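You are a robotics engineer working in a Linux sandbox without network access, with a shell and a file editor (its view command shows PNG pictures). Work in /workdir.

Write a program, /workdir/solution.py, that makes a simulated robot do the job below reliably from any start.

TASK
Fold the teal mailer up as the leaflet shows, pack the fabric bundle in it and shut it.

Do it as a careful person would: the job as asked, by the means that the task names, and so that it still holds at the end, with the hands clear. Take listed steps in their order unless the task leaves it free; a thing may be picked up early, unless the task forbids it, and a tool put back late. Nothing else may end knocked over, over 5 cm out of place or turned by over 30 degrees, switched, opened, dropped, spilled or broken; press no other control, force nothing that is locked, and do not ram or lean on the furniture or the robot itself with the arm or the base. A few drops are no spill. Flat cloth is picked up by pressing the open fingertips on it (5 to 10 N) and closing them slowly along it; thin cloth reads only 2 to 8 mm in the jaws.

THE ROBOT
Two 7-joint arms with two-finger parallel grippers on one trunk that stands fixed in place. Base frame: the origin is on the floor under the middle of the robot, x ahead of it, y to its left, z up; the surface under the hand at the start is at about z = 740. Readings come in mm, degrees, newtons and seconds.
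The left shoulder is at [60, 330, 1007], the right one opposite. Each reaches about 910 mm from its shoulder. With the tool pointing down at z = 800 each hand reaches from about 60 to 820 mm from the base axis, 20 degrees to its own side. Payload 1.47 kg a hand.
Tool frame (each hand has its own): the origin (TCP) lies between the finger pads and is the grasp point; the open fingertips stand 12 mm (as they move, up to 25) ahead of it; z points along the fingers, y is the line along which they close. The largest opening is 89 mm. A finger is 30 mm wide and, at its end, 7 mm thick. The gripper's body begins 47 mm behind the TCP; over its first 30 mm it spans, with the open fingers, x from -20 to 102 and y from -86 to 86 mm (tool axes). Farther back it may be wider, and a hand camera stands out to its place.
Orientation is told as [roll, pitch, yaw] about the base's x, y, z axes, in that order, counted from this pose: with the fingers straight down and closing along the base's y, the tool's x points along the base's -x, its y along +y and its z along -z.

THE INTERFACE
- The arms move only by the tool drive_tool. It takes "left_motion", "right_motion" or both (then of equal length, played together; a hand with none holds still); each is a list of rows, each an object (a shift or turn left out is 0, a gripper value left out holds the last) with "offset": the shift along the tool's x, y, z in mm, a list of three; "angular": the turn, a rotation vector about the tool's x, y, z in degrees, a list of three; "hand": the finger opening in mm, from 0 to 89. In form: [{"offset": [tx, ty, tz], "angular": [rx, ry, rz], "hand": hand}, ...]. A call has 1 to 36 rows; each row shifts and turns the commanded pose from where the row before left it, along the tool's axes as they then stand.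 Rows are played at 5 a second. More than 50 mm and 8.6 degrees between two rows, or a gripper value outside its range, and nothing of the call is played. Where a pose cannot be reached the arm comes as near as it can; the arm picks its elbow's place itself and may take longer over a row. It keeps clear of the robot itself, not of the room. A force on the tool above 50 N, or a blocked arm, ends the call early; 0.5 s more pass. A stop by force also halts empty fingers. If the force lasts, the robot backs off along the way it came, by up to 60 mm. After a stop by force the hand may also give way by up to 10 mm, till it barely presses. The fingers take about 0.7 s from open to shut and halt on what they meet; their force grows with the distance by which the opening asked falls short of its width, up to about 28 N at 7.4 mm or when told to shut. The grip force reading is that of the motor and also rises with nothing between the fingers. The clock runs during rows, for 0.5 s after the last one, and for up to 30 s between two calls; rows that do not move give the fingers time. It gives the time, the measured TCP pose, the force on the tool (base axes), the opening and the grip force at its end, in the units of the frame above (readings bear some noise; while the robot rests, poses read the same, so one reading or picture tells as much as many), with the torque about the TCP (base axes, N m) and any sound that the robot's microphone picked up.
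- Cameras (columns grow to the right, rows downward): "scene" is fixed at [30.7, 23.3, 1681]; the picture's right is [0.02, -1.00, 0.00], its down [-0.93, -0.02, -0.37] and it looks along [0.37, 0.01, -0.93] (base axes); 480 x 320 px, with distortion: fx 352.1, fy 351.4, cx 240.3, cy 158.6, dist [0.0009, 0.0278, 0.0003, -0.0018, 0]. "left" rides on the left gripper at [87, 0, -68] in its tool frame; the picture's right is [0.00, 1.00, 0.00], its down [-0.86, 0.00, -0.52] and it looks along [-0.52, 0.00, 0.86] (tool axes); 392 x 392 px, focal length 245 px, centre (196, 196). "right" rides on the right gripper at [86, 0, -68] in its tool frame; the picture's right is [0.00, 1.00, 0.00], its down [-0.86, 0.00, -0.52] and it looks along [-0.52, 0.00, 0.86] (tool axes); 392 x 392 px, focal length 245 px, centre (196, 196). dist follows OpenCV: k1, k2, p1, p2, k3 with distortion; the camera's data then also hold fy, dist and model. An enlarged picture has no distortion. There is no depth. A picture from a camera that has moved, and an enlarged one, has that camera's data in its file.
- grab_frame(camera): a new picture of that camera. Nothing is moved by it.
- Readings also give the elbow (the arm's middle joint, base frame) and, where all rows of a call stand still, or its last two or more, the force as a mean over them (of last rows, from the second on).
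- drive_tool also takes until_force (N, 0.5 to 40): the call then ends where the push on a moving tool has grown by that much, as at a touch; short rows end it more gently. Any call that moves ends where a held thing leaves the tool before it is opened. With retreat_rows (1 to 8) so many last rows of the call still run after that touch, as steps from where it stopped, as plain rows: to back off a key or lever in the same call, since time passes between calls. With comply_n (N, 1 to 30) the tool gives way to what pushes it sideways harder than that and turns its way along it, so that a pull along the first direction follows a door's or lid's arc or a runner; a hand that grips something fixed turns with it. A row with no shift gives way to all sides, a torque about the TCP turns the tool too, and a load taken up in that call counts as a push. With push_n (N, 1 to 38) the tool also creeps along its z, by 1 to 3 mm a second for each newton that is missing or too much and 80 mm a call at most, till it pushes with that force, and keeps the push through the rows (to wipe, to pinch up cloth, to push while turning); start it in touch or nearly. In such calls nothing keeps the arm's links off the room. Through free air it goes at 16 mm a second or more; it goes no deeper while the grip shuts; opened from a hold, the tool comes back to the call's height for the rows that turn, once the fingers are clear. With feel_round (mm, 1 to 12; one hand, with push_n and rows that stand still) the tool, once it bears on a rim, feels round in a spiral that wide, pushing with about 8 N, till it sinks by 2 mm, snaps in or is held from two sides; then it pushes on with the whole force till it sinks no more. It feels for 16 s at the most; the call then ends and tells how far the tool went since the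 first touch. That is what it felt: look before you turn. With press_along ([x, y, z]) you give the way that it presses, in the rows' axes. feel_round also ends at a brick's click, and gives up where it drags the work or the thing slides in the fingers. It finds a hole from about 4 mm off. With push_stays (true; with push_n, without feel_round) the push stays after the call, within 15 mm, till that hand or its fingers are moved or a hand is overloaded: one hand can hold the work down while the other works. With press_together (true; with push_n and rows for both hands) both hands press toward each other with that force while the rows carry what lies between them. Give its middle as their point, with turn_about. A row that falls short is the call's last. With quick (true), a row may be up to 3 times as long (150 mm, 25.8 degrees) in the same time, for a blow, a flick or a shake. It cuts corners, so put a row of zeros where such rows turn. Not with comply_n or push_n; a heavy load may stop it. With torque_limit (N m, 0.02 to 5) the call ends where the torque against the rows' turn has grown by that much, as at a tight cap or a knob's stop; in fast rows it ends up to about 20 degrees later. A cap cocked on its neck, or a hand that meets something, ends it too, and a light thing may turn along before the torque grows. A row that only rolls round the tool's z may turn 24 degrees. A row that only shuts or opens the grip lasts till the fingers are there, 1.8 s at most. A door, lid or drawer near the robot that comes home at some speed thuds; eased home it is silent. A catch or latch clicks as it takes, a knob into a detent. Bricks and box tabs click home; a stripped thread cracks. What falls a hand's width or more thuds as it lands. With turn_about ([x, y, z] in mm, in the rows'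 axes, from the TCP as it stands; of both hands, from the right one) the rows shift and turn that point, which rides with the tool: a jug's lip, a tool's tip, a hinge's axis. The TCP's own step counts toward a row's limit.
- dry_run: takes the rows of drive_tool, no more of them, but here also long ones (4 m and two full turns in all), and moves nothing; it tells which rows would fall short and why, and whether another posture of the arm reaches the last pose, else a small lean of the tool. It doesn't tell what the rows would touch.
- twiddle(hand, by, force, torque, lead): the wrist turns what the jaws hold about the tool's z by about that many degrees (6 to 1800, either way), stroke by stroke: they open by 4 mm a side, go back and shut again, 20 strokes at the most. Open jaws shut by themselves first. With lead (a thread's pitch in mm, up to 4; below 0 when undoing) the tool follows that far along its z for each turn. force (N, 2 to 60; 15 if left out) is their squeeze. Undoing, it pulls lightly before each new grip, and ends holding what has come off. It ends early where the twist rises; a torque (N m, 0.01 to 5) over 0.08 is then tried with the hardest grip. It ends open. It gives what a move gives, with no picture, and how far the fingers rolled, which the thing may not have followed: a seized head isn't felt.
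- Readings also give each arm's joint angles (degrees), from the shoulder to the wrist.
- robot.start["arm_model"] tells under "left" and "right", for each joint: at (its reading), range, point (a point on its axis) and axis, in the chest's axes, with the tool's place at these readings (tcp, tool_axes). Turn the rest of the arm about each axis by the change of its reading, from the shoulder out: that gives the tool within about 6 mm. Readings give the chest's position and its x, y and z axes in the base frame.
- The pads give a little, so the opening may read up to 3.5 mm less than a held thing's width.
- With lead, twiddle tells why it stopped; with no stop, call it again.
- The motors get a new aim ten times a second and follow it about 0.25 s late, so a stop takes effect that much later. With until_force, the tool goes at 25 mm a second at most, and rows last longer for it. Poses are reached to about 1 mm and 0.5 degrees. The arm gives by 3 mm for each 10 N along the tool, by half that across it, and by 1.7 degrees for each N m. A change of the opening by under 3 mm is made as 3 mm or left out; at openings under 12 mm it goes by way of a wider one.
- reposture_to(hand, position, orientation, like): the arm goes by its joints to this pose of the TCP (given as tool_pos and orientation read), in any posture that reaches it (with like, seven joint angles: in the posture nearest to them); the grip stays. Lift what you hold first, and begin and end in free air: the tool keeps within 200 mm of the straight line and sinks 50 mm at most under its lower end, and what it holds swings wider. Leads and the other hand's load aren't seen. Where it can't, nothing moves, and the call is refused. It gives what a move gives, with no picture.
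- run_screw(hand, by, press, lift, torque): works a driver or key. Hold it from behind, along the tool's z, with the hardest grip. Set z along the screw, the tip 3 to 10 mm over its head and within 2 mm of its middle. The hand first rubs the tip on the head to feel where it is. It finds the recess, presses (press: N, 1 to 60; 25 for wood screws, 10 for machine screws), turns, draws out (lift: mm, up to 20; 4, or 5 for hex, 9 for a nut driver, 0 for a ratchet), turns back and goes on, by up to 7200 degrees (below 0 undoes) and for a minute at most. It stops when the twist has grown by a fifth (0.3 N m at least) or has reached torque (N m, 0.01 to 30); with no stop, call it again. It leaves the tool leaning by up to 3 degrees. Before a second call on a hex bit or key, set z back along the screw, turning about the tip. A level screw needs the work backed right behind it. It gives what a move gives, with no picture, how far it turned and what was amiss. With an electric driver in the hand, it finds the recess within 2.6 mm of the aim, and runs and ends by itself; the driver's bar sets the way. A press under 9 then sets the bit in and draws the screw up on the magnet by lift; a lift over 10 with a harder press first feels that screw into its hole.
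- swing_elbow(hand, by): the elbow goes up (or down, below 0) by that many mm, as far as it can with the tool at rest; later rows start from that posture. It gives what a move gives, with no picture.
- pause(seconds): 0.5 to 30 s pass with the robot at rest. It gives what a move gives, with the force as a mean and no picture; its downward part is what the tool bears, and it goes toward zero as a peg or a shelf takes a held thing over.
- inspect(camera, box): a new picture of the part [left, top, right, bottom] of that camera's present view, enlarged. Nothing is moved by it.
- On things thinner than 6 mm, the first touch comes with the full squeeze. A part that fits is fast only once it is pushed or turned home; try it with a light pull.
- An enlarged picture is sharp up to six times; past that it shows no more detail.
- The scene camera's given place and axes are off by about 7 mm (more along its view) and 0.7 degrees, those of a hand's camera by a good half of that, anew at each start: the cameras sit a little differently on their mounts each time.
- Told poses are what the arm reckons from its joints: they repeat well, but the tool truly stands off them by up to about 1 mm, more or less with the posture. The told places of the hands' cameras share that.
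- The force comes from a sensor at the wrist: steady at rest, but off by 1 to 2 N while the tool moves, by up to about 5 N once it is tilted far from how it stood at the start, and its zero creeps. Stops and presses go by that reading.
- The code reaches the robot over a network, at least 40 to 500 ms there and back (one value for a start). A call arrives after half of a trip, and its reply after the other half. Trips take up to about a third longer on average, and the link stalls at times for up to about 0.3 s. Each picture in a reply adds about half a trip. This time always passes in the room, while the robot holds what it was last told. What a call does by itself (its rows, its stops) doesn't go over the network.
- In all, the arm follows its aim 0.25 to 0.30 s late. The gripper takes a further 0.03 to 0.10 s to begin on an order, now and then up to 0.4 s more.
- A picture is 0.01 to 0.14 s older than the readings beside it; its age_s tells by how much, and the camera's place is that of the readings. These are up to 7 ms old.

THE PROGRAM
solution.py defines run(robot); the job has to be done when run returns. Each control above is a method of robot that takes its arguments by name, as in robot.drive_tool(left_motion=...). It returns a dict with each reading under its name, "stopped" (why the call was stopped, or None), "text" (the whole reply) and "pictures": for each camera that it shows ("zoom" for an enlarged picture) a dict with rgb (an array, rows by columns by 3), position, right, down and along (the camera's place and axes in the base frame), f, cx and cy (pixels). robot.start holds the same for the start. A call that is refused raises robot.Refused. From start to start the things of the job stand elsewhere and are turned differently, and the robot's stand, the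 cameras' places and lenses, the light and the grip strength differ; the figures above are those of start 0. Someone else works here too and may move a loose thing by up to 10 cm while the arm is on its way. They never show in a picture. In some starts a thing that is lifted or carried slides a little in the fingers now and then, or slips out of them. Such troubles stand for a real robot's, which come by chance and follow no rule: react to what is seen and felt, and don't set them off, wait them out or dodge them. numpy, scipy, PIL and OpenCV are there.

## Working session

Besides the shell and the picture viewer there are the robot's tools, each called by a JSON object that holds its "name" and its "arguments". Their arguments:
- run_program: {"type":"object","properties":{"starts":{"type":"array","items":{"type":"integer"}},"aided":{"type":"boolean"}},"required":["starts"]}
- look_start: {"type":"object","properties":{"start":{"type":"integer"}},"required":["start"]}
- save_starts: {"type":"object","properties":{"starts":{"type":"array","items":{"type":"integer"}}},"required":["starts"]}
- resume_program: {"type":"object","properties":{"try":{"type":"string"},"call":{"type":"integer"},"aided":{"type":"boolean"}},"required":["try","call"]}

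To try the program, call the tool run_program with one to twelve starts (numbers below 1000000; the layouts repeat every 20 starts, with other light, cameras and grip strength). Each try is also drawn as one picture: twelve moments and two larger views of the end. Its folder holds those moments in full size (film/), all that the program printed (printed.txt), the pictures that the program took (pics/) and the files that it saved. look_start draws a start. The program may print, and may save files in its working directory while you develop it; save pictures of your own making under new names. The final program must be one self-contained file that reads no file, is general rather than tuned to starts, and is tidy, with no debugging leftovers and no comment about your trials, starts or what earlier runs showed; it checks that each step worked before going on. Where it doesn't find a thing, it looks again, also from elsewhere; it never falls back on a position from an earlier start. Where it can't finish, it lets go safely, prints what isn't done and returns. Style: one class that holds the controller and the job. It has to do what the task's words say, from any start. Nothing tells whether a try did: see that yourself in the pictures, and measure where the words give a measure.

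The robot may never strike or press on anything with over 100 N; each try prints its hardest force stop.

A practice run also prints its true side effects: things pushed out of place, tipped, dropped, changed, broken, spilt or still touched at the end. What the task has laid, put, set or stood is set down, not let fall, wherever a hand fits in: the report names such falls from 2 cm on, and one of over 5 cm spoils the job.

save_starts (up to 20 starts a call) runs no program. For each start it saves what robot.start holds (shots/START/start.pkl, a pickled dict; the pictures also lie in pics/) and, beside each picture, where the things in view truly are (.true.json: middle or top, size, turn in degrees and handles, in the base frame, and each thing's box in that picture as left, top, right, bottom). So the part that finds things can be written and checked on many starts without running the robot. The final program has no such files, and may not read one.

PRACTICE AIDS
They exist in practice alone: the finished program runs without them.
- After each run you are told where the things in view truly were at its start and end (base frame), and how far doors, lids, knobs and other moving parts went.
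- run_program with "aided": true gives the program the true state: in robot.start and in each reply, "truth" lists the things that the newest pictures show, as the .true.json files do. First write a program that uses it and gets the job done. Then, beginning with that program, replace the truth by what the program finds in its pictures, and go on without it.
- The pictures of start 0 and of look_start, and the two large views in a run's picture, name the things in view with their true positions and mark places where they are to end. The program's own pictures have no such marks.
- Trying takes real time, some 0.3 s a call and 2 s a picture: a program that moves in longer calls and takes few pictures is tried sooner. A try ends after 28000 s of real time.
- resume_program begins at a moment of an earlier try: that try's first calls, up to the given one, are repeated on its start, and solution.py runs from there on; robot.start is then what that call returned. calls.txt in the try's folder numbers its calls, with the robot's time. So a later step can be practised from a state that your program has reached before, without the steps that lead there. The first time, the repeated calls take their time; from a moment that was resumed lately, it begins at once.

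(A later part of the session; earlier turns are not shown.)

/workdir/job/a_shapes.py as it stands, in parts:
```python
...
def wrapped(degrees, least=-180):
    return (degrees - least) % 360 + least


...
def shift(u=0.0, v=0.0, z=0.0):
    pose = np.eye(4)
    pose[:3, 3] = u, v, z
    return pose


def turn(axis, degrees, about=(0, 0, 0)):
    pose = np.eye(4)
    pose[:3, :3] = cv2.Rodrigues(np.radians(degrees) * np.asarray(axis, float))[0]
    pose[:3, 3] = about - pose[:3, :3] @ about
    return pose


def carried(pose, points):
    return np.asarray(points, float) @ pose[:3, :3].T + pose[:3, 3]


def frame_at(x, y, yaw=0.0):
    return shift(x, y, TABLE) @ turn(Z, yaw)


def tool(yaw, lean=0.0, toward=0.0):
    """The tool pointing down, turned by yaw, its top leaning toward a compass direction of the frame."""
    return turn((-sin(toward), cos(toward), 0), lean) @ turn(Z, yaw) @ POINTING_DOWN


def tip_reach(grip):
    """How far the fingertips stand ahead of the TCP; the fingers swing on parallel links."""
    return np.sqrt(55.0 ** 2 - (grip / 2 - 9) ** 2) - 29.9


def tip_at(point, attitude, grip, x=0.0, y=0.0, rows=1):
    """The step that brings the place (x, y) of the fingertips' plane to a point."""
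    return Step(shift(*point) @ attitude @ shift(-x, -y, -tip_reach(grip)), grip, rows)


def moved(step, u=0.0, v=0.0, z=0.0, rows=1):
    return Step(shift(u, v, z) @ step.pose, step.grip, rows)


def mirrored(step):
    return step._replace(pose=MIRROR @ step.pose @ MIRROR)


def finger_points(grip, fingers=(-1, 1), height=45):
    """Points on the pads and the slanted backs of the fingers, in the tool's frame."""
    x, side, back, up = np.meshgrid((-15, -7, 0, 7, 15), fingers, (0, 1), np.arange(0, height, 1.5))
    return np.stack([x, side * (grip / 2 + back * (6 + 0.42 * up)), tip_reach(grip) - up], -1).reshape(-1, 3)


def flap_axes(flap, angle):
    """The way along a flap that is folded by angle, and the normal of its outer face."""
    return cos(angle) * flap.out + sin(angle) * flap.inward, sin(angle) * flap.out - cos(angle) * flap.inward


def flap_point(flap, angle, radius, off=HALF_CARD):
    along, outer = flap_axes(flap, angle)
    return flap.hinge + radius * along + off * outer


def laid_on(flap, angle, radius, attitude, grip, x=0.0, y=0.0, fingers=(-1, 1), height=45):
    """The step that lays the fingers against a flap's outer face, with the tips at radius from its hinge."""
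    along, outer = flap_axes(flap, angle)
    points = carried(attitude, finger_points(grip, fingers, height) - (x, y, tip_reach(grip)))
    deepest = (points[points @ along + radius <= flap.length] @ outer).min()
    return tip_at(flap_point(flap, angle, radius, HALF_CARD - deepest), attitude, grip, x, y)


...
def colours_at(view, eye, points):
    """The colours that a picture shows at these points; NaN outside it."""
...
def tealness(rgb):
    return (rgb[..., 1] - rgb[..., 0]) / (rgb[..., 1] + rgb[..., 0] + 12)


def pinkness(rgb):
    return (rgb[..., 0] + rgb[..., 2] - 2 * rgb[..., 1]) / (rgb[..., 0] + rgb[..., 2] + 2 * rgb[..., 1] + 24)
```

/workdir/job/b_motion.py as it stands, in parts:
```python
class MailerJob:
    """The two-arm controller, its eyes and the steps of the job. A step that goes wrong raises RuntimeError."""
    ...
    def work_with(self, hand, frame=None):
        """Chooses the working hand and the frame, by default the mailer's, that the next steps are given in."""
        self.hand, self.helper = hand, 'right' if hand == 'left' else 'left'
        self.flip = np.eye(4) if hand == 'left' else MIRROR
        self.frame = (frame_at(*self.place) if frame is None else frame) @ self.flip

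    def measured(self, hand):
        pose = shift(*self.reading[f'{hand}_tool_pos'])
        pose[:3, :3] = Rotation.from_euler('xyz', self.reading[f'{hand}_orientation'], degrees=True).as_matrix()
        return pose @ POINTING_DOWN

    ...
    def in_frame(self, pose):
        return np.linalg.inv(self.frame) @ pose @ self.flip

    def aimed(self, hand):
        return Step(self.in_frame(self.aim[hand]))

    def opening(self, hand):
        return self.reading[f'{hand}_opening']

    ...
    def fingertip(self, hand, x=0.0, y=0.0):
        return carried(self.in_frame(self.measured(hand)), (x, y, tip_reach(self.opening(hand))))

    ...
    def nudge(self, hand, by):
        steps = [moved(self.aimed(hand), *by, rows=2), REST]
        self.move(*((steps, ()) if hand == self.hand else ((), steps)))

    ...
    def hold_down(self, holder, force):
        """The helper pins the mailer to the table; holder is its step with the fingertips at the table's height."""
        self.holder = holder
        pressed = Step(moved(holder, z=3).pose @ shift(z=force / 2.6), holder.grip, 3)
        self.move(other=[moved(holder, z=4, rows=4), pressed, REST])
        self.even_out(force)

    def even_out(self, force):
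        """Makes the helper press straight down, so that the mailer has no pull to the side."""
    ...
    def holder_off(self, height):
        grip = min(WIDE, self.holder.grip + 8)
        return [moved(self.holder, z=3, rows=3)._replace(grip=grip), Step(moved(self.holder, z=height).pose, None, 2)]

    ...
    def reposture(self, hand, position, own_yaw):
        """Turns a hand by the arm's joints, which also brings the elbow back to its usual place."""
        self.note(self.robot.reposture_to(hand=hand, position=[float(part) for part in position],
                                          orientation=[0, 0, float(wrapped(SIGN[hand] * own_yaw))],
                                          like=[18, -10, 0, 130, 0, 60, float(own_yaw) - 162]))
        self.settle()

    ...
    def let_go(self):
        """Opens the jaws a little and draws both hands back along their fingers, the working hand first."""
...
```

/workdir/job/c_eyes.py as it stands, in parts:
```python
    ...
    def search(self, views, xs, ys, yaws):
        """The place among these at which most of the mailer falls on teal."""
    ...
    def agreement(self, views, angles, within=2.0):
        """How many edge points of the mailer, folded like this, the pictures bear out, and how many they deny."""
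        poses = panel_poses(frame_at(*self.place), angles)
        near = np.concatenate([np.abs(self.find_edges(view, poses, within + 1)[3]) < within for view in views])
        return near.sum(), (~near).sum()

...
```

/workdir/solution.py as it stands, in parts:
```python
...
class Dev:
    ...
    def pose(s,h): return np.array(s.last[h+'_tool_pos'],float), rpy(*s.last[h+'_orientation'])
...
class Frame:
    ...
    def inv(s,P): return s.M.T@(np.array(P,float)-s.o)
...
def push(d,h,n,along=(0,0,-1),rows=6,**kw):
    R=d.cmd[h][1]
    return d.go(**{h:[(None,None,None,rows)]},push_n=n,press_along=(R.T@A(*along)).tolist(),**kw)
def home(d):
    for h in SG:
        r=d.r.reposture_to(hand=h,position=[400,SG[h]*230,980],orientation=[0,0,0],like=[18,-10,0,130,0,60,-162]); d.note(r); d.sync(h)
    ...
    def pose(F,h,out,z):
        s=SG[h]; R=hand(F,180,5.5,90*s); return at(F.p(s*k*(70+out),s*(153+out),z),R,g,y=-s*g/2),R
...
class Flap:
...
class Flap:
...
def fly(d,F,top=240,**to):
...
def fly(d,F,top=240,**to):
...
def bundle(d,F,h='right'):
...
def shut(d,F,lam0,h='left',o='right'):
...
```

```bash
cd /workdir && cat > job/d_survey.py <<'E'
    def find_blank(self):
        """Finds the flat blank and, seeing it from opposite sides, learns how the hands' cameras sit."""
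        for hand in SIGN:
            self.reposture(hand, (400, SIGN[hand] * 230, TABLE + 260), 0)
        for spread in (0, -120, 120):
            if spread:
                self.work_with('left', frame_at(400, spread))
                spot = Step(shift(0, 200, 300) @ tool(15), WIDE)
                self.fly(spot, mirrored(spot))
            views = [self.look(camera) for camera in self.mounts]
            cover, self.place = self.search(views, range(200, 651, 20), range(-300, 451, 20), range(-180, 180, 10))
            if cover > 0.3:
                break
        else:
            raise RuntimeError('the mailer is not to be seen')
        views = []
        for yaw in (0, 180):
            self.look_round(yaw)
            views += self.views
        self.search_near(views, 45, 12)
        for reach in (12, 7):
            self.fit(views, reach)
        for reach in (7, 5, 3, 3):
            self.fit(views, reach, cameras=tuple(SIGN))
        self.table_edge = self.find_table_edge()

    def search_near(self, views, distance, degrees):
        x, y, yaw = self.place
        offsets = np.linspace(-distance, distance, 19)
        self.place = self.search(views, x + offsets, y + offsets, yaw + np.arange(-degrees, degrees + 1, 3))[1]

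    def find_table_edge(self):
        """The x at which the table ends toward the robot: the first sharp darkening on the way from the mailer."""
        xs = np.arange(110.0, 380.0)
        points = np.stack(np.meshgrid(xs, np.arange(-320, 321, 5), TABLE), -1)[:, :, 0]
        colours = np.vstack([colours_at(view, self.eye(view), points) for view in self.views])
        light = np.where(tealness(colours) < 0.03, np.log(colours.sum(-1) + 30), np.nan)
        drops = np.ma.masked_invalid(light[:, 8:] - light[:, :-8])
        drop = np.where(drops.count(0) > 20, np.ma.median(drops, 0).filled(0), 0)
        last = np.flatnonzero(drop > 0.35 * drop.max())[-1]
        near = slice(max(0, last - 9), last + 1)
        return np.average(xs[4:-4][near], weights=np.maximum(drop[near], 1e-3) ** 2)

    def survey(self, creases=()):
        """Looks at the mailer afresh and measures its place and its angles; creases are those just worked on."""
        for height in (260, 310):
            self.look_round(height=height)
            self.measure(creases)
            if self.match() > 0.6:
                return
            self.search_near(self.views, 135, 36)
            self.search_near(self.views, 18, 6)
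            self.measure(creases)
            if self.match() > 0.6:
                return
        raise RuntimeError('the mailer does not look as it should')

    def match(self):
        borne_out, denied = self.agreement(self.views, self.angles)
        return borne_out / max(1, borne_out + denied)

    def measure(self, creases):
        for reach in (14, 7):
            self.fit(self.views, reach)
        for name in creases:
            def merit(angle, name=name):
                return np.subtract(*self.agreement(self.views, {**self.angles, name: angle}))
            self.angles[name] = max([self.angles[name], *range(-45, 116, 4)], key=merit)
        for reach in (5, 3, 3):
            self.fit(self.views, reach, list(PANELS)[1:])

    def spot_bundle(self, view, base=0.0):
        """The middle and the yaw of the bundle's long side from its pink top, or None; base is its underside's z."""
        eye = self.eye(view)
        pink = cv2.morphologyEx((pinkness(view.rgb) > 0.07).astype(np.uint8), cv2.MORPH_OPEN, np.ones((3, 3)))
        rows, columns = np.nonzero(pink)
        if len(rows) < 30:
            return None
        rays = np.c_[(np.c_[columns, rows] + 0.5 - view.centre) / view.focal, np.ones(len(rows))] @ eye[:3, :3].T
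        points = (eye[:3, 3] + rays * (TABLE + base + BUNDLE_HEIGHT - eye[2, 3]) / rays[:, 2:])[:, :2]
        points = points[np.linalg.norm(points - np.median(points, 0), axis=1) < BUNDLE_LENGTH + 10]
        if len(points) < 30:
            return None
        middle, sides, yaw = cv2.minAreaRect(points.astype(np.float32))
        if abs(max(sides) - BUNDLE_LENGTH) > 22 or abs(min(sides) - BUNDLE_WIDTH) > 22:
            return None
        return np.array([*middle, yaw if sides[0] > sides[1] else yaw + 90])

    def find_bundle(self):
        for view in self.views[::-1] + [self.look('scene')]:
            found = self.spot_bundle(view)
            if found is not None:
                return found
        for x, y in ((420, -230), (340, -280), (520, -200), (420, -60), (420, 230), (520, 200)):
            self.work_with('left' if y > 0 else 'right', frame_at(0, 0))
            self.fly(Step(shift(x, abs(y), 260) @ tool(20), WIDE), Step(shift(400, -280, 260) @ tool(-20), WIDE))
            found = self.spot_bundle(self.look(self.hand))
            if found is not None:
                return found
        raise RuntimeError('the bundle is not to be seen')

E
cat > job/e_steps.py <<'E'
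    # Making room

    def working_place(self):
        """Where the blank should lie so that a finger can stand on the table before its front edge."""
        return np.array([max(self.table_edge + 122, 312), 0, 0])

    def blank_in_place(self):
        off = self.place - self.working_place()
        return -5 < off[0] < 18 and abs(off[1]) < 25 and abs(wrapped(off[2])) < 4

    def slide_places(self, goal):
        """The places that the blank passes on its way to the goal."""
        way = goal - self.place
        way[2] = wrapped(way[2])
        count = int(max(np.linalg.norm(way[:2]) / 10, abs(way[2]) / 3)) + 2
        return [self.place + way * step / count for step in range(count + 1)]

    def room_round(self, spot):
        """How far a spot on the table is from all that the blank and the hands at work on it will sweep."""
        goal = self.working_place()
        fingers = [(u, v, 0) for u in (-100, 100) for v in (-175, 175)]
        swept = [carried(frame_at(*place), np.vstack([EDGES.point, fingers])) for place in self.slide_places(goal)]
        hands = carried(frame_at(*goal), [(u, v, 0) for u in (-100, -30, 40) for v in range(-340, 341, 20)])
        return np.linalg.norm(np.vstack(swept + [hands])[:, :2] - spot[:2], axis=1).min()

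    def bundle_out_of_the_way(self):
        return self.room_round(self.find_bundle()) > 72

    def park_bundle(self):
        x = self.working_place()[0] + 180
        spot = max((np.array([x, y]) for y in (-255, -280, -305)), key=lambda spot: min(82, self.room_round(spot)))
        self.take_bundle()
        held = moved(self.aimed(self.hand), z=12, rows=2)
        over = moved(held, *(spot * (1, -1) - held.pose[:2, 3]), rows=10)
        self.move([held, over], carrying=True)
        self.move([moved(over, z=-13, rows=3)], until_force=5, carrying=True)
        self.move([Step(None, 80, 3), Step(moved(over, z=60).pose, None, 3)])

    def place_blank(self):
        """Cages the blank by a finger in each of two opposite corners of its outline and slides it along."""
        goal = self.working_place()
        yaw = wrapped(self.place[2])
        half_turn = 180 * np.sign(yaw) * (abs(yaw) > 110)
        if half_turn:
            goal[2] = np.clip(-half_turn, -100, 100) + half_turn
        frames = [frame_at(x, y, turned - half_turn) for x, y, turned in self.slide_places(goal)]
        end = max((1, -1), key=lambda k: min(carried(frames[0], [(82 * k, 165, 0), (-82 * k, -165, 0)])[:, 0]))

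        def corners(frame, out, z, rows=1):
            steps = [tip_at((k * (70 + out), 152 + out, 0), tool(180, 5.5, 90), 60, y=-30) for k in (end, -end)]
            return [Step(shift(z=height - TABLE) @ frame @ step.pose, 60, rows)
                    for step, height in zip((steps[0], mirrored(steps[1])), np.broadcast_to(z, 2))]

        def play(*pairs):
            self.move([pair[0] for pair in pairs] + [REST], [pair[1] for pair in pairs] + [REST])

        self.work_with('left', frame_at(0, 0))
        self.fly(*corners(frames[0], 10, 14))
        play(corners(frames[0], 10, -1.5, 3))
        for hand in SIGN:
            self.push(hand, -Z, 4.5, 3.0)
        depth = [self.aimed(hand).pose[2, 3] - step.pose[2, 3] for hand, step in zip(SIGN, corners(frames[0], 10, 0))]
        play(corners(frames[0], 0, depth, 4), *[corners(frame, 0, depth) for frame in frames[1:]])
        play(corners(frames[-1], 8, 1, 2))
        self.place = goal

    # Front and back walls

    def overbend(self, flap, x, goal):
        """Presses a flap on until the fingertip shows that it has reached the goal; card springs back a long way."""
        for _ in range(8):
            tip = self.fingertip(self.hand, x) - flap.hinge
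            radius = np.hypot(tip @ flap.out, tip @ flap.inward)
            angle = np.degrees(np.arctan2(tip @ flap.inward, tip @ flap.out) + HALF_CARD / radius)
            if angle > goal - 1 or np.linalg.norm(self.force(self.hand)) > 32:
                return
            self.nudge(self.hand, -flap_axes(flap, angle)[1] * min(4, 1 + 1.2 * radius * np.radians(goal - angle)))

    def seat_on_edge(self, finger, edge, way, force, stiffness):
        """Stands a finger on the table before an edge and pushes on the edge; gives the table's height as felt.

        finger(distance, z, rows) is the step for the finger at a distance from the mailer's middle.
        """
        self.move([finger(edge + 7, 4, 4), finger(edge + 7, -2, 2), REST])
        self.push(self.hand, -Z, 3, 2.5)
        z = self.aimed(self.hand).pose[2, 3] - finger(0, 0).pose[2, 3]
        if not -7 < z < 1.5:
            raise RuntimeError('the finger does not stand on the table')
        self.move([finger(edge, z + 0.3, 2), finger(edge - force / stiffness, z + 0.5, 3), REST])
        self.push(self.hand, way, force, stiffness)
        return z

    def raise_front_wall(self):
        """Lifts floor and front wall by their edge, so that a finger gets under the wall and can fold it."""
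        self.work_with('left')
        wall = Flap(np.array([-54, 0, HALF_CARD]), -U, Z, 47)
        floor = Flap(np.array([54, 0, HALF_CARD]), -U, Z, 155)

        def upright(distance, z, rows=1):
            return tip_at((-distance, 0, z), tool(0, 2), WIDE, x=-15, rows=rows)

        def leaning(u, z, rows=1):
            return tip_at((u, 0, z), tool(0, 26, 180), WIDE, x=-15, rows=rows)

        def lifting(angle, radius):
            return tip_at(flap_point(floor, angle, radius, HALF_CARD - z), tool(0, 2), WIDE, x=-15)

        on_back_wall, on_floor = (tip_at((u, 0, 0), tool(180, 25), WIDE, x=15) for u in (78, 0))
        self.fly(upright(108, 25), moved(on_back_wall, z=25))
        self.hold_down(on_back_wall, 20)
        z = self.seat_on_edge(upright, 101, U, 9, 1.8)
        radius = 54 - carried(self.aimed(self.hand).pose, (-15, 0, tip_reach(WIDE)))[0]
        self.move([lifting(angle, radius) for angle in (*np.arange(1.5, 16, 1.5), *range(17, 36, 2))] + [REST])
        self.move([lifting(angle, radius) for angle in range(32, 19, -3)]
                  + [lifting(17, radius + 3), lifting(14, radius + 6), lifting(13, radius + 9), lifting(13, 162), REST,
                     leaning(-112, 25), leaning(-104, 15.5), leaning(-90, 15.5, 3), REST])
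        self.move(other=self.holder_off(25) + [moved(on_floor, z=25)])
        self.holder = on_floor
        self.move([Step(rows=3), leaning(-84, 18, 3), leaning(-80, 21, 3), REST],
                  [moved(on_floor, z=15), moved(on_floor, z=3, rows=4),
                   Step(moved(on_floor, z=3).pose @ shift(z=7), WIDE, 3), REST])
        self.even_out(18)
        self.move([laid_on(wall, angle, 34, tool(0, 26, 180), WIDE, x=-15)
                   for angle in (*range(54, 97, 6), *range(85, 34, -10))] + [leaning(-105, 45, 2)])
        self.move(other=self.holder_off(25))
        self.angles.update({'front wall': 48, 'back wall': 10})

    def crease_front_wall(self):
        self.work_with('left')
        wall = Flap(np.array([-54, 0, HALF_CARD]), -U, Z, 47)
        holder = tip_at((35, 0, 0), tool(180, 25), WIDE, x=15)

        def folding(angle):
            attitude = tool(0, np.interp(angle, (90, 150), (26, 5)), 180)
            return laid_on(wall, angle, np.interp(angle, (90, 140), (34, 40)), attitude, WIDE, x=-15)

        way = [folding(angle) for angle in range(150, int(self.angles['front wall']) - 12, -6)][::-1]
        self.fly(moved(way[0], u=-22, z=4), moved(holder, z=25))
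        self.hold_down(holder, 18)
        self.move([way[0]._replace(rows=3)] + way[1:] + [folding(157)._replace(rows=2), REST])
        self.overbend(wall, -15, 160)
        self.move([folding(160)._replace(rows=3)] + [folding(angle) for angle in range(150, 74, -10)]
                  + [moved(folding(80), u=-15, z=35)])
        self.move(other=self.holder_off(25))
        self.angles.update({'front wall': 90, 'left front ear': -37, 'right front ear': -37})

    def near_place(self):
        """As near to the robot as the table and the arms allow, which leaves the most room behind the lid."""
        return max(self.table_edge + 76, 300)

    def draw_near(self):
        """Hooks two fingers behind the front wall and draws the mailer toward the robot."""
        goal = self.near_place()
        self.work_with('right', frame_at(self.place[0], self.place[1]))

        def finger(u, rows=1):
            return tip_at((u, 0, 14), tool(180, 20), WIDE, x=-15, rows=rows)

        self.fly(finger(-36))
        self.move([finger(goal - self.place[0] - 52.5, int(self.place[0] - goal) // 6 + 3), REST,
                   finger(goal - self.place[0] - 40, 2)])
        self.place = np.array([goal, self.place[1], 0])

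    def fold_back_wall(self):
        """Lifts the lid's far edge, which the first fold has left in the air, and bends it all over the floor."""
        self.work_with('left')
        back = Flap(np.array([54, -10, HALF_CARD]), U, Z, 194)
        holder = tip_at((0, -182, 0), tool(90, 25, -90), WIDE, x=15)

        def folding(angle):
            if angle < 76:
                return tip_at(flap_point(back, angle, 190) + 24 * tool(0, 8)[:3, 2], tool(0, 8), WIDE, x=15)
            attitude = tool(0, np.interp(angle, (105, 128, 140, 155), (8, 18, 18, 10)))
            return laid_on(back, angle, np.interp(angle, (128, 138), (168, 40)), attitude, WIDE, x=15)

        now = max(9.0, self.angles['back wall'] - 1)
        angles = [angle for angle in (*range(12, 73, 4), *range(80, 126, 5), *range(128, 139), 144, 150) if angle > now]
        self.fly(moved(folding(now), u=15, z=45), moved(holder, z=25))
        self.hold_down(holder, 18)
        if self.move([moved(folding(now), u=15, rows=4)], until_force=6):
            raise RuntimeError('there is no room for the finger behind the lid')
        self.move([moved(folding(now), u=3, rows=3)] + [folding(angle) for angle in angles]
                  + [folding(157)._replace(rows=2), REST])
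        self.overbend(back, 15, 160)
        self.move([folding(160)._replace(rows=3)]
                  + [folding(angle) for angle in (150, 140, 136, 134, 132, 130, 128, *range(120, 79, -8))]
                  + [moved(folding(80), u=40, z=60)])
        self.move(other=self.holder_off(25))
        self.angles.update({'back wall': 93, 'left back ear': -36, 'right back ear': -36})

    # Ears and side walls

    def side_holder(self):
        return tip_at((-17, -40, 0), tool(-10, 10, -125), 0)

    def fold_ears(self, side):
        """Sweeps each ear round with the shut jaws, to well past square."""
        self.work_with(side)

        def sweep(end):
            up = np.array([end * cos(87), 0, sin(87)])
            ear = Flap(np.array([54 * end, 99.8, HALF_CARD]) + 16 * up, V, np.array([-end * up[2], 0, end * up[0]]), 52)
            way = []
            for angle in range(-54, 163, 8):
                if end > 0:
                    attitude = tool(270, np.interp(angle, (100, 160), (28, 32)),
                                    np.interp(angle, (-54, -20, 15, 100), (50, 75, 90, 165)))
                else:
                    attitude = tool(270, np.interp(angle, (20, 100), (0, 10)), 110)
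                step = laid_on(ear, angle, 38 + 9 * cos(angle), attitude, 0, height=24)
                way.append(moved(step, z=(20 if end > 0 else 17) - carried(step.pose, (0, 0, tip_reach(0)))[2]))
            return way

        back, front = sweep(1), sweep(-1)
        self.fly(moved(back[0], 15, 25, 30), moved(self.side_holder(), z=25))
        self.hold_down(self.side_holder(), 27)
        self.move([moved(back[0], u=8)] + back + [Step(rows=4)] + back[-2:-10:-2] + [moved(back[-10], -10, 15, 45)])
        self.move([moved(front[0], z=55), front[0]._replace(rows=3)] + front + [Step(rows=4)] + front[-2:-10:-2]
                  + [moved(front[-10], v=10, z=60), moved(front[-10], v=60, z=100)])
        self.move(other=self.holder_off(25))
        self.angles.update({f'{side} back ear': 86, f'{side} front ear': 86})

    def raise_side_wall(self, side):
        """Lifts the inner wall by its edge, then gets under the outer wall and stands it up."""
        self.work_with(side)
        inner = Flap(np.array([0, 152, HALF_CARD]), V, Z, 50)
        outer = Flap(np.array([0, 103.2, HALF_CARD]), V, Z, 50)

        def finger(v, z, rows=1, lean=-2):
            return tip_at((0, v, z), tool(270, lean, 90), 0, x=-15, rows=rows)

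        self.fly(finger(211, 25), moved(self.side_holder(), z=25))
        self.hold_down(self.side_holder(), 27)
        z = self.seat_on_edge(finger, 204, -V, 8, 1.4)
        radius = carried(self.aimed(self.hand).pose, (-15, 0, tip_reach(0)))[1] - 152
        for first, last, force in ((3, 15, 8.3), (18, 27, 8.3), (30, 36, 8.3), (39, 54, 7.5)):
            self.move([finger(*flap_point(inner, angle, radius, HALF_CARD - z)[1:],
                              lean=np.interp(angle, (10, 50), (-2, 10))) for angle in range(first, last + 1, 3)]
                      + [REST])
            radius += np.clip((np.linalg.norm(self.force(self.hand)) - force) / 1.5, -1.5, 1.5)

        def standing_up(angle):
            return finger(*flap_point(outer, angle, np.interp(angle, (12, 24, 60), (58, 55, 37)))[1:],
                          lean=np.interp(angle, (50, 100), (24, 8)))

        self.move([finger(180, 28, 3, 18), finger(171, 12, 4, 24), REST]
                  + [standing_up(angle) for angle in (*range(12, 55, 6), *range(62, 93, 6))] + [Step(rows=3)]
                  + [standing_up(angle) for angle in range(80, 39, -10)] + [finger(185, 45, 3, 15)])
        self.move(other=self.holder_off(25))
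        self.angles.update({f'{side} outer wall': 46, f'{side} wall top': 13, f'{side} inner wall': 10})

    def roll_side_wall(self, side):
        """One finger rolls the inner wall over the ears while the other backs the outer wall; a press seats it."""
        self.work_with(side)
        way = []
        for angle in range(70, 241, 10):
            outer = np.interp(angle, (70, 150), (42, 90))
            top = outer + min(angle - outer - 10, 98)
            hinge = np.array([-10, 103.2 + 47 * cos(outer) + 6.8 * cos(top), 1.5 + 47 * sin(outer) + 6.8 * sin(top)])
            lean = np.interp(angle, (180, 230), (20, 0))
            attitude = tool(lean * np.interp(angle, (90, 150), (1.2, 0.8)), lean, 90)
            for grip in range(54, 5, -1):
                step = laid_on(Flap(hinge, V, Z, 50), angle, np.interp(angle, (90, 180, 240), (26, 40, 42)), attitude,
                               grip, y=-grip / 2, fingers=(-1,))
                if outer < 90 or carried(step.pose, finger_points(grip, (1,)))[:, 1].min() < 105.5:
                    break
            way.append(step)
        for grip, v, z in ((26, 93, 11), (22, 95, 13), (18, 97, 15), (14, 99, 17), (10, 100.5, 19), (6, 101, 20)):
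            way.append(tip_at((-10, v, z), tool(0), grip))

        def on_top(z, rows=1):
            return tip_at((-12, 99, z), tool(0), 0, rows=rows)

        self.fly(moved(way[0], v=15), moved(self.side_holder(), z=25))
        self.hold_down(self.side_holder(), 27)
        self.move(way[:10] + [Step(rows=3)] + way[10:16] + [Step(rows=3)])
        self.move(way[16:] + [Step(rows=3)])
        self.move([Step(None, 30, 3), Step(moved(way[-1], z=50).pose), on_top(60, 4)])
        clicks = self.clicks
        self.move([on_top(42, 4), REST])
        for force in (24, 33):
            if self.clicks == clicks:
                self.push(self.hand, -Z, force, 2.3)
        self.move([on_top(55, 3), on_top(90)])
        self.move(other=self.holder_off(25))
        self.angles.update({f'{side} {name}': 90 for name in
                            ('outer wall', 'wall top', 'inner wall', 'front ear', 'back ear')})

    def side_angles(self, side):
        return [self.angles[f'{side} {name}'] for name in ('outer wall', 'wall top', 'inner wall')]

    # Tuck and wings

    def lid_holder(self):
        return tip_at((-16, 0, 0), tool(0, 12, 180), 0)

    def lid_slope(self):
        """The angle by which the lid stands open."""
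        return 180 - self.angles['back wall'] - self.angles['lid']

    def on_lid(self, step):
        """A step that is written for an upright lid, moved to the lid as it stands."""
        tilt = turn(V, 90 - self.angles['back wall'], (54, 0, HALF_CARD)) @ turn(V, -self.angles['lid'], (54, 0, 48.5))
        return step._replace(pose=tilt @ step.pose)

    def fold_tuck(self):
        """Pinches the tuck from the side and rolls the wrist about its crease."""
        self.work_with('right')

        def pinch(v, grip, bend=0, rows=1):
            step = tip_at((54, v, 178), tool(270, 90, 90), 0)
            return self.on_lid(Step(turn(V, -bend, (54, 0, 153.2)) @ step.pose, grip, rows))

        self.fly(Step(shift(55, 200, 210) @ tool(270, 45, 90), 70), moved(self.lid_holder(), z=25))
        self.hold_down(self.lid_holder(), 25)
        start = np.clip(self.angles['tuck'], 0, 50)
        self.move([pinch(130, 70, start), pinch(64, 70, start, 4), pinch(64, 0, start, 5)])
        if not 1 < self.opening(self.hand) < 8:
            raise RuntimeError('the tuck is not in the jaws')
        self.move([pinch(64, 0, bend) for bend in range(5, 101, 5) if bend > start] + [Step(rows=4)]
                  + [pinch(64, 0, bend) for bend in range(95, 54, -10)] + [pinch(64, 30, 55, 3), pinch(150, 30, 55, 3)])
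        self.move([Step(shift(40, 190, 230) @ tool(270, 45, 90))], self.holder_off(25))
        self.angles['tuck'] = 53

    def fold_wing(self, side):
        """Sweeps a wing round with the shut jaws, then squeezes it flat on the lid so that it stays square."""
        self.work_with(side)
        wing, attitude = Flap(np.array([54, 92, 100]), V, -U, 40), tool(270, 60, 90)
        sweep = [self.on_lid(laid_on(wing, angle, np.interp(angle, (60, 100), (31, 27)), attitude, 0, x=-15))
                 for angle in range(-20, 126, 9)]
        squeeze = []
        for angle in range(50, 171, 10):
            turned = turn(Z, -np.interp(angle, (70, 120), (15, 0))) @ attitude
            for grip in range(50, 5, -1):
                step = laid_on(wing, angle, 27, turned, grip, x=-15, y=-grip / 2, fingers=(-1,))
                if carried(step.pose, (-15, grip / 2, tip_reach(grip)))[0] < np.interp(angle, (90, 140), (63, 57.5)):
                    break
            squeeze.append(self.on_lid(step))
        first_pass = self.angles[f'{side} wing'] < 55
        self.fly(moved(sweep[0] if first_pass else squeeze[0], v=60, z=30), moved(self.lid_holder(), z=25))
        self.hold_down(self.lid_holder(), 25)
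        if first_pass:
            self.move([sweep[0]._replace(rows=3)] + sweep[1:] + [Step(rows=4)] + sweep[-3:8:-2]
                      + [moved(sweep[9], v=20, rows=2)])
        self.move([moved(squeeze[0], v=15, rows=4), REST] + squeeze + [Step(rows=6)] + squeeze[-2:2:-1]
                  + [moved(squeeze[3], v=55, rows=3)])
        self.move(other=self.holder_off(25))
        self.angles[f'{side} wing'] = 91

    def lean_lid_back(self):
        """Pushes the lid back by its tuck until it stays leaning, which makes room for the hand with the bundle."""
        self.work_with('left')

        def finger(u, v, z, rows=1):
            return tip_at((u, v, z), tool(270, 60, 90), 0, rows=rows)

        way = [Step(turn(V, angle, (54, 0, 48.5)) @ finger(11, 58, 172).pose) for angle in range(0, 49, 6)]
        self.fly(finger(0, 135, 185), moved(self.lid_holder(), z=25))
        self.hold_down(self.lid_holder(), 25)
        self.move([finger(0, 58, 172, 4)] + way + [Step(rows=4)] + way[-2:1:-1] + [finger(20, 150, 200)])
        self.move(other=self.holder_off(25))
        self.angles.update({'lid': -19, 'tuck': 41})

    # Packing and shutting

    def take_bundle(self):
        """Grips the bundle across its middle with the right hand, looking again whenever it is not there."""
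        found = self.find_bundle()
        for _ in range(5):
            self.work_with('right', frame_at(0, 0))
            self.fly(self.over_bundle(found, 110), height=250 if self.aimed(self.hand).pose[2, 3] > 200 else 110)
            found = self.spot_bundle(self.look(self.hand))
            if found is not None:
                self.move([self.over_bundle(found, 44, 3)])
                if not self.move([self.over_bundle(found, 12, 3)], until_force=6) and self.grip_bundle():
                    return
                self.move([Step(None, WIDE, 2), moved(self.aimed(self.hand), z=100, rows=4)])
                found = self.spot_bundle(self.look(self.hand))
            if found is None:
                self.look_round()
                found = self.find_bundle()
        raise RuntimeError('the bundle could not be gripped')

    def over_bundle(self, found, z, rows=1):
        attitude = tool(wrapped(-found[2], 15) % 180 + 180 * (wrapped(-found[2], 15) % 180 < 15))
        return tip_at((found[0], -found[1], z), attitude, BUNDLE_WIDTH, rows=rows)._replace(grip=80)

    def grip_bundle(self):
        """Shuts the jaws if the bundle lies well between them; tells whether they hold it."""
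        found = self.spot_bundle(self.look(self.hand))
        if found is None:
            return False
        along, across, _ = carried(np.linalg.inv(self.measured(self.hand)), (*found[:2], TABLE))
        if abs(along) > 12 or abs(across) > 9:
            return False
        self.move([Step(None, 36, 4)])
        return abs(self.opening(self.hand) - BUNDLE_WIDTH) < 6

    def bundle_packed(self):
        for view in self.views:
            found = self.spot_bundle(view, 2 * HALF_CARD)
            if found is not None:
                u, v, _ = carried(np.linalg.inv(frame_at(*self.place)), (*found[:2], TABLE))
                return abs(u) < 20 and abs(v) < 35 and abs(wrapped(found[2] - self.place[2], 0) % 180 - 90) < 20
        return False

    def pack_bundle(self):
        self.take_bundle()
        self.work_with('right')

        def underside_at(u, v, z, rows=1):
            return Step(tip_at((u, v, z + 12), tool(90, 3, 180), BUNDLE_WIDTH).pose, None, rows)

        held = moved(self.aimed(self.hand), z=14, rows=2)
        self.move([held, underside_at(held.pose[0, 3], max(230, held.pose[1, 3]), 14, 4), underside_at(-22, 200, 14, 4),
                   underside_at(-22, 190, 66, 3), underside_at(-22, 0, 66, 6), underside_at(-3, 0, 55, 2),
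                   underside_at(-1, 0, 18, 4)], carrying=True)
        self.move([underside_at(-1, 0, 2, 3)], until_force=4, carrying=True)
        self.move([Step(None, 59, 3), underside_at(-3, 0, 50, 4), underside_at(-30, 0, 110)])

    def shut_lid(self):
        """Nips the tuck round past square, lowers the lid so that tuck and wings slip inside, and presses it home.

        The front fingertip bears on the tuck and the rear one on the lid; the helper backs the mailer from behind.
        """
        self.work_with('left')
        hinge = np.array([54, 0, 48.5])
        lid = Flap(hinge, U, Z, 104.7)

        def tuck_point(slope, bend, radius):
            return flap_point(Flap(flap_point(lid, 180 - slope, lid.length, 0), U, Z, 42), 180 - slope + bend, radius)

        def nip(slope, bend, radius=23, deeper=0.0):
            lean = np.interp(slope, (25, 60, 75, 110), (17, 8, -3, -28))
            point, (along, outer) = tuck_point(slope, bend, radius), flap_axes(lid, 180 - slope)
            grip = ((hinge - point) @ outer + 4) / (np.array([cos(lean), 0, sin(lean)]) @ outer)
            grip = np.clip(grip, 36 if slope > 70 else 10, 60)
            return tip_at(point - deeper * along, tool(270, lean, 180), grip, y=-grip / 2)

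        def pressing(slope, lean, grip, z=0.0, rows=1):
            point = flap_point(lid, 180 - slope, 58) + (2, 0, z)
            return tip_at(point, tool(270, lean, 180), grip, y=grip / 2, rows=rows)

        def backing(u, z=30, v=0, rows=1):
            return tip_at((u, v, z), tool(180, 30), WIDE, x=-15, rows=rows)

        def bend_at(slope):
            return np.interp(slope, (14, 21, 45, 70), (110, 118, 118, 108))

        slope, bend = self.lid_slope(), self.angles['tuck']
        folding = [nip(slope - drop, max(bent, bend - 6), radius) for drop, bent, radius in
                   ((0, 35, 34), (2, 48, 33), (6, 58, 30), (10, 68, 27), (13, 80, 25), (16, 92, 24), (20, 102, 23))]
        self.fly(moved(folding[0], z=12), backing(110, 60, -190), height=235)
        self.move(folding + [nip(low, bend_at(low)) for low in range(85, 64, -4) if low < slope - 22] + [REST])
        self.move(other=[backing(110, 50), backing(70, rows=2), backing(56.5, rows=3)])
        deeper = 2.0
        for slopes in ((61, 57, 53, 49, 45), (42, 39, 36), (33, 30), (27, 24, 21), (18, 15)):
            self.move([nip(low, bend_at(low), deeper=deeper) for low in slopes] + [REST])
            # The arms and the mailer give way, so the tuck's bend is judged by the distance between the two hands.
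            felt_hinge = np.array([self.fingertip(self.helper, x=-15)[0] - 2, 0, hinge[2]])
            felt = np.linalg.norm((self.fingertip(self.hand, y=-self.opening(self.hand) / 2) - felt_hinge)[::2])
            deeper += np.clip(felt - np.linalg.norm(tuck_point(slopes[-1], bend_at(slopes[-1]), 23) - hinge), -2, 5)
        self.move([pressing(15, 13, 52), pressing(14, 8, 62), pressing(12, 4, 76)]
                  + [pressing(low, 0, WIDE) for low in (10, 7, 4, 2, 0)] + [pressing(0, 0, WIDE, -4, 2), REST])
        self.push(self.hand, -Z, 15, 2.4)
        self.move([pressing(0, 0, WIDE, 3, 3), pressing(0, 0, WIDE, 25, 3)], [backing(80, rows=2), backing(110, 50)])
        self.angles.update({'lid': 90, 'tuck': 89})

E
cat > job/f_job.py <<'E'
    # The job

    def steps(self):
        """The job in the leaflet's order: what is to be done, how, the creases it moves, and the test of it."""
        def angle(name):
            return self.angles[name]

        yield 'clear the bundle out of the way', self.park_bundle, (), self.bundle_out_of_the_way
        yield 'lay the blank in front of the robot', self.place_blank, (), self.blank_in_place
        yield 'raise the front wall', self.raise_front_wall, ('back wall', 'front wall'), lambda: angle('front wall') > 30
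        yield 'crease the front wall', self.crease_front_wall, ('front wall',), lambda: angle('front wall') > 83
        yield 'draw the mailer near', self.draw_near, (), lambda: self.place[0] < self.near_place() + 8
        yield 'fold the back wall', self.fold_back_wall, ('back wall',), lambda: angle('back wall') > 83
        for side in ('right', 'left'):
            ears = f'{side} back ear', f'{side} front ear'
            yield (f'fold the {side} ears', lambda: self.fold_ears(side), ears, lambda: min(map(angle, ears)) > 70)
        for side in ('left', 'right'):
            yield (f'raise the {side} wall', lambda: self.raise_side_wall(side), (f'{side} outer wall',),
                   lambda: angle(f'{side} outer wall') > 30)
            yield (f'roll the {side} wall in', lambda: self.roll_side_wall(side), (f'{side} outer wall',),
                   lambda: sum(self.side_angles(side)) > 255)
        yield 'fold the tuck', self.fold_tuck, ('tuck',), lambda: angle('tuck') > 38
        for side in ('right', 'left'):
            yield f'fold the {side} wing', lambda: self.fold_wing(side), (f'{side} wing',), lambda: angle(f'{side} wing') > 84
        yield 'lean the lid back', self.lean_lid_back, ('lid', 'tuck'), lambda: self.lid_slope() > 103
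        yield 'pack the bundle', self.pack_bundle, (), self.bundle_packed
        yield 'shut the lid', self.shut_lid, ('lid', 'tuck'), lambda: self.lid_slope() < 6

    def carry_out(self, name, action, creases, done):
        """Does a step until a fresh look shows that it worked."""
        for _ in range(3):
            if done():
                return
            try:
                action()
            except (RuntimeError, self.robot.Refused) as trouble:
                print(f'Trouble while trying to {name}: {trouble}')
                self.let_go()
            self.survey(creases)
        if not done():
            raise RuntimeError('three tries did not do it')

    def run(self):
        name = 'find the mailer'
        try:
            self.find_blank()
            for name, *step in self.steps():
                self.carry_out(name, *step)
            print('The mailer is folded, packed and shut.')
        except (RuntimeError, self.robot.Refused) as trouble:
            self.let_go()
            print(f'Not done: {name}, and all that follows it ({trouble}).')


E
cat > job/z_run.py <<'E'
def run(robot):
    MailerJob(robot).run()
E
cat > dev/spy.py <<'E'


# ---- development only
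import os,pickle
np.set_printoptions(precision=1,suppress=True,linewidth=200)
LOG=[]
def log(*a):
    LOG.append(' '.join(map(str,a))); open('log.txt','w').write('\n'.join(LOG)+'\n')
AB={n:''.join(w[0] for w in n.split()).upper() for n in PANELS}
def true_name(n): return 'teal mailer '+{'tuck':'tuck flap'}.get(n,n.replace(' wing',' lid wing'))
class Tap:
    def __init__(s,r): s.r=r; s.n=0; s.start=r.start; s.Refused=r.Refused
    def __getattr__(s,k):
        def f(**kw):
            s.n+=1; return getattr(s.r,k)(**kw)
        return f
class Spy(MailerJob):
    TRUST=False; UNTIL=None; FROM=None; CALL0=0; PEEK=()
    def __init__(s,robot):
        s.T={}; s.k=0; s.name='start'; s.taken=[]; super().__init__(Tap(robot)); s.robot.n=s.CALL0
    def note(s,r):
        if r.get('pictures') and r.get('truth'): s.T.update({t['name']:t for t in r['truth']})
        for l in r['text'].splitlines():
            if l.startswith('heard') or 'out of reach' in l: log('  !!',l[:160])
        if r['stopped']: log('  STOP',r['stopped'][:120])
        return super().note(r)
    def move(s,way=(),other=(),**kw):
        import sys; f=sys._getframe(1)
        try: return super().move(way,other,**kw)
        finally:
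            log(f'  {s.robot.n} t{s.reading["t"]:.0f} {f.f_code.co_name}',*[f"{'HO'[i]}{s.fingertip(h)}e{s.in_frame(s.measured(h))[:3,3]-s.aimed(h).pose[:3,3]}F{s.force(h)}g{s.opening(h):.0f}" for i,h in enumerate((s.hand,s.helper))])
            if f.f_code.co_name in s.PEEK: s.T={}; MailerJob.look(s,'scene'); log('     peek',s.fmt(s.truth()[1]))
    def look(s,c):
        v=super().look(c); s.taken.append((c,s.reading['pictures'][c])); return v
    def look_round(s,*a,**k):
        s.T={}; super().look_round(*a,**k)
    def truth(s):
        ang={n:s.T[true_name(n)]['now'] for n in PANELS if true_name(n) in s.T and 'now' in s.T[true_name(n)]}
        N=[n for n in ('front wall','back wall','left outer wall','right outer wall') if true_name(n) in s.T]
        a=[PANELS[n].hinge for n in N]; b=[s.T[true_name(n)]['pivot'][:2] for n in N]
        if 'teal mailer' in s.T: a.append((0,0)); b.append(s.T['teal mailer']['centre'][:2])
        if len(a)<2: return None,ang
        a,b=np.array(a,float),np.array(b,float); a0,b0=a-a.mean(0),b-b.mean(0)
        y=np.arctan2((a0[:,0]*b0[:,1]-a0[:,1]*b0[:,0]).sum(),(a0*b0).sum())
        return np.array([*(b.mean(0)-np.array([[np.cos(y),-np.sin(y)],[np.sin(y),np.cos(y)]])@a.mean(0)),np.degrees(y)]),ang
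    def fmt(s,ang,est=None):
        return ' '.join(f"{AB[n]}={a:.0f}"+(f"({est[n]-a:+.0f})" if est and abs(est[n]-a)>2.5 else '') for n,a in ang.items() if abs(a)>2.5 or (est and abs(est[n]-a)>2.5))
    def state(s): return {k:pickle.loads(pickle.dumps(getattr(s,k))) for k in ('mounts','place','angles','table_edge')}
    def record(s,before,creases):
        place,ang=s.truth(); s.k+=1
        pickle.dump(dict(name=s.name,before=before,after=s.state(),creases=creases,truth=(place,ang),things=s.T,taken=s.taken,call=s.robot.n),open(f'sv{s.k:02d}.pkl','wb')); s.taken=[]
        log(f'#{s.k} call {s.robot.n} t{s.reading["t"]:.0f} {s.name}: place',s.place,'err',None if place is None else s.place-place,f'match {s.match():.2f}',s.fmt(ang,s.angles))
        if s.TRUST and place is not None: s.place=place; s.angles.update(ang)
    def find_blank(s):
        super().find_blank(); log('# edge',round(s.table_edge,1),s.mounts['left'],s.mounts['right']); s.record(None,())
    def survey(s,creases=()):
        before=s.state()
        if s.TRUST:
            s.look_round(); s.measure(creases); s.record(before,creases); return
        try: super().survey(creases)
        finally: s.record(before,creases)
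    def steps(s):
        on=s.FROM is None
        for st in super().steps():
            on=on or st[0]==s.FROM
            if not on: continue
            s.name=st[0]; yield st
            if st[0]==s.UNTIL: return
E
cat > dev/m.py <<'E'
def run(robot):
    Spy.TRUST=True; Spy.UNTIL='lay the blank in front of the robot'
    Spy(robot).run()
E
cat > mk.sh <<'E'
#!/bin/bash
# mk.sh dev -> development build; mk.sh -> final build
cd /workdir
if [ "$1" = dev ]; then cat job/[a-y]_*.py dev/spy.py dev/m.py > solution.py; else cat job/[a-z]_*.py > solution.py; fi
python3 -m py_compile solution.py
E
./mk.sh dev
```

```text
(no output)
```

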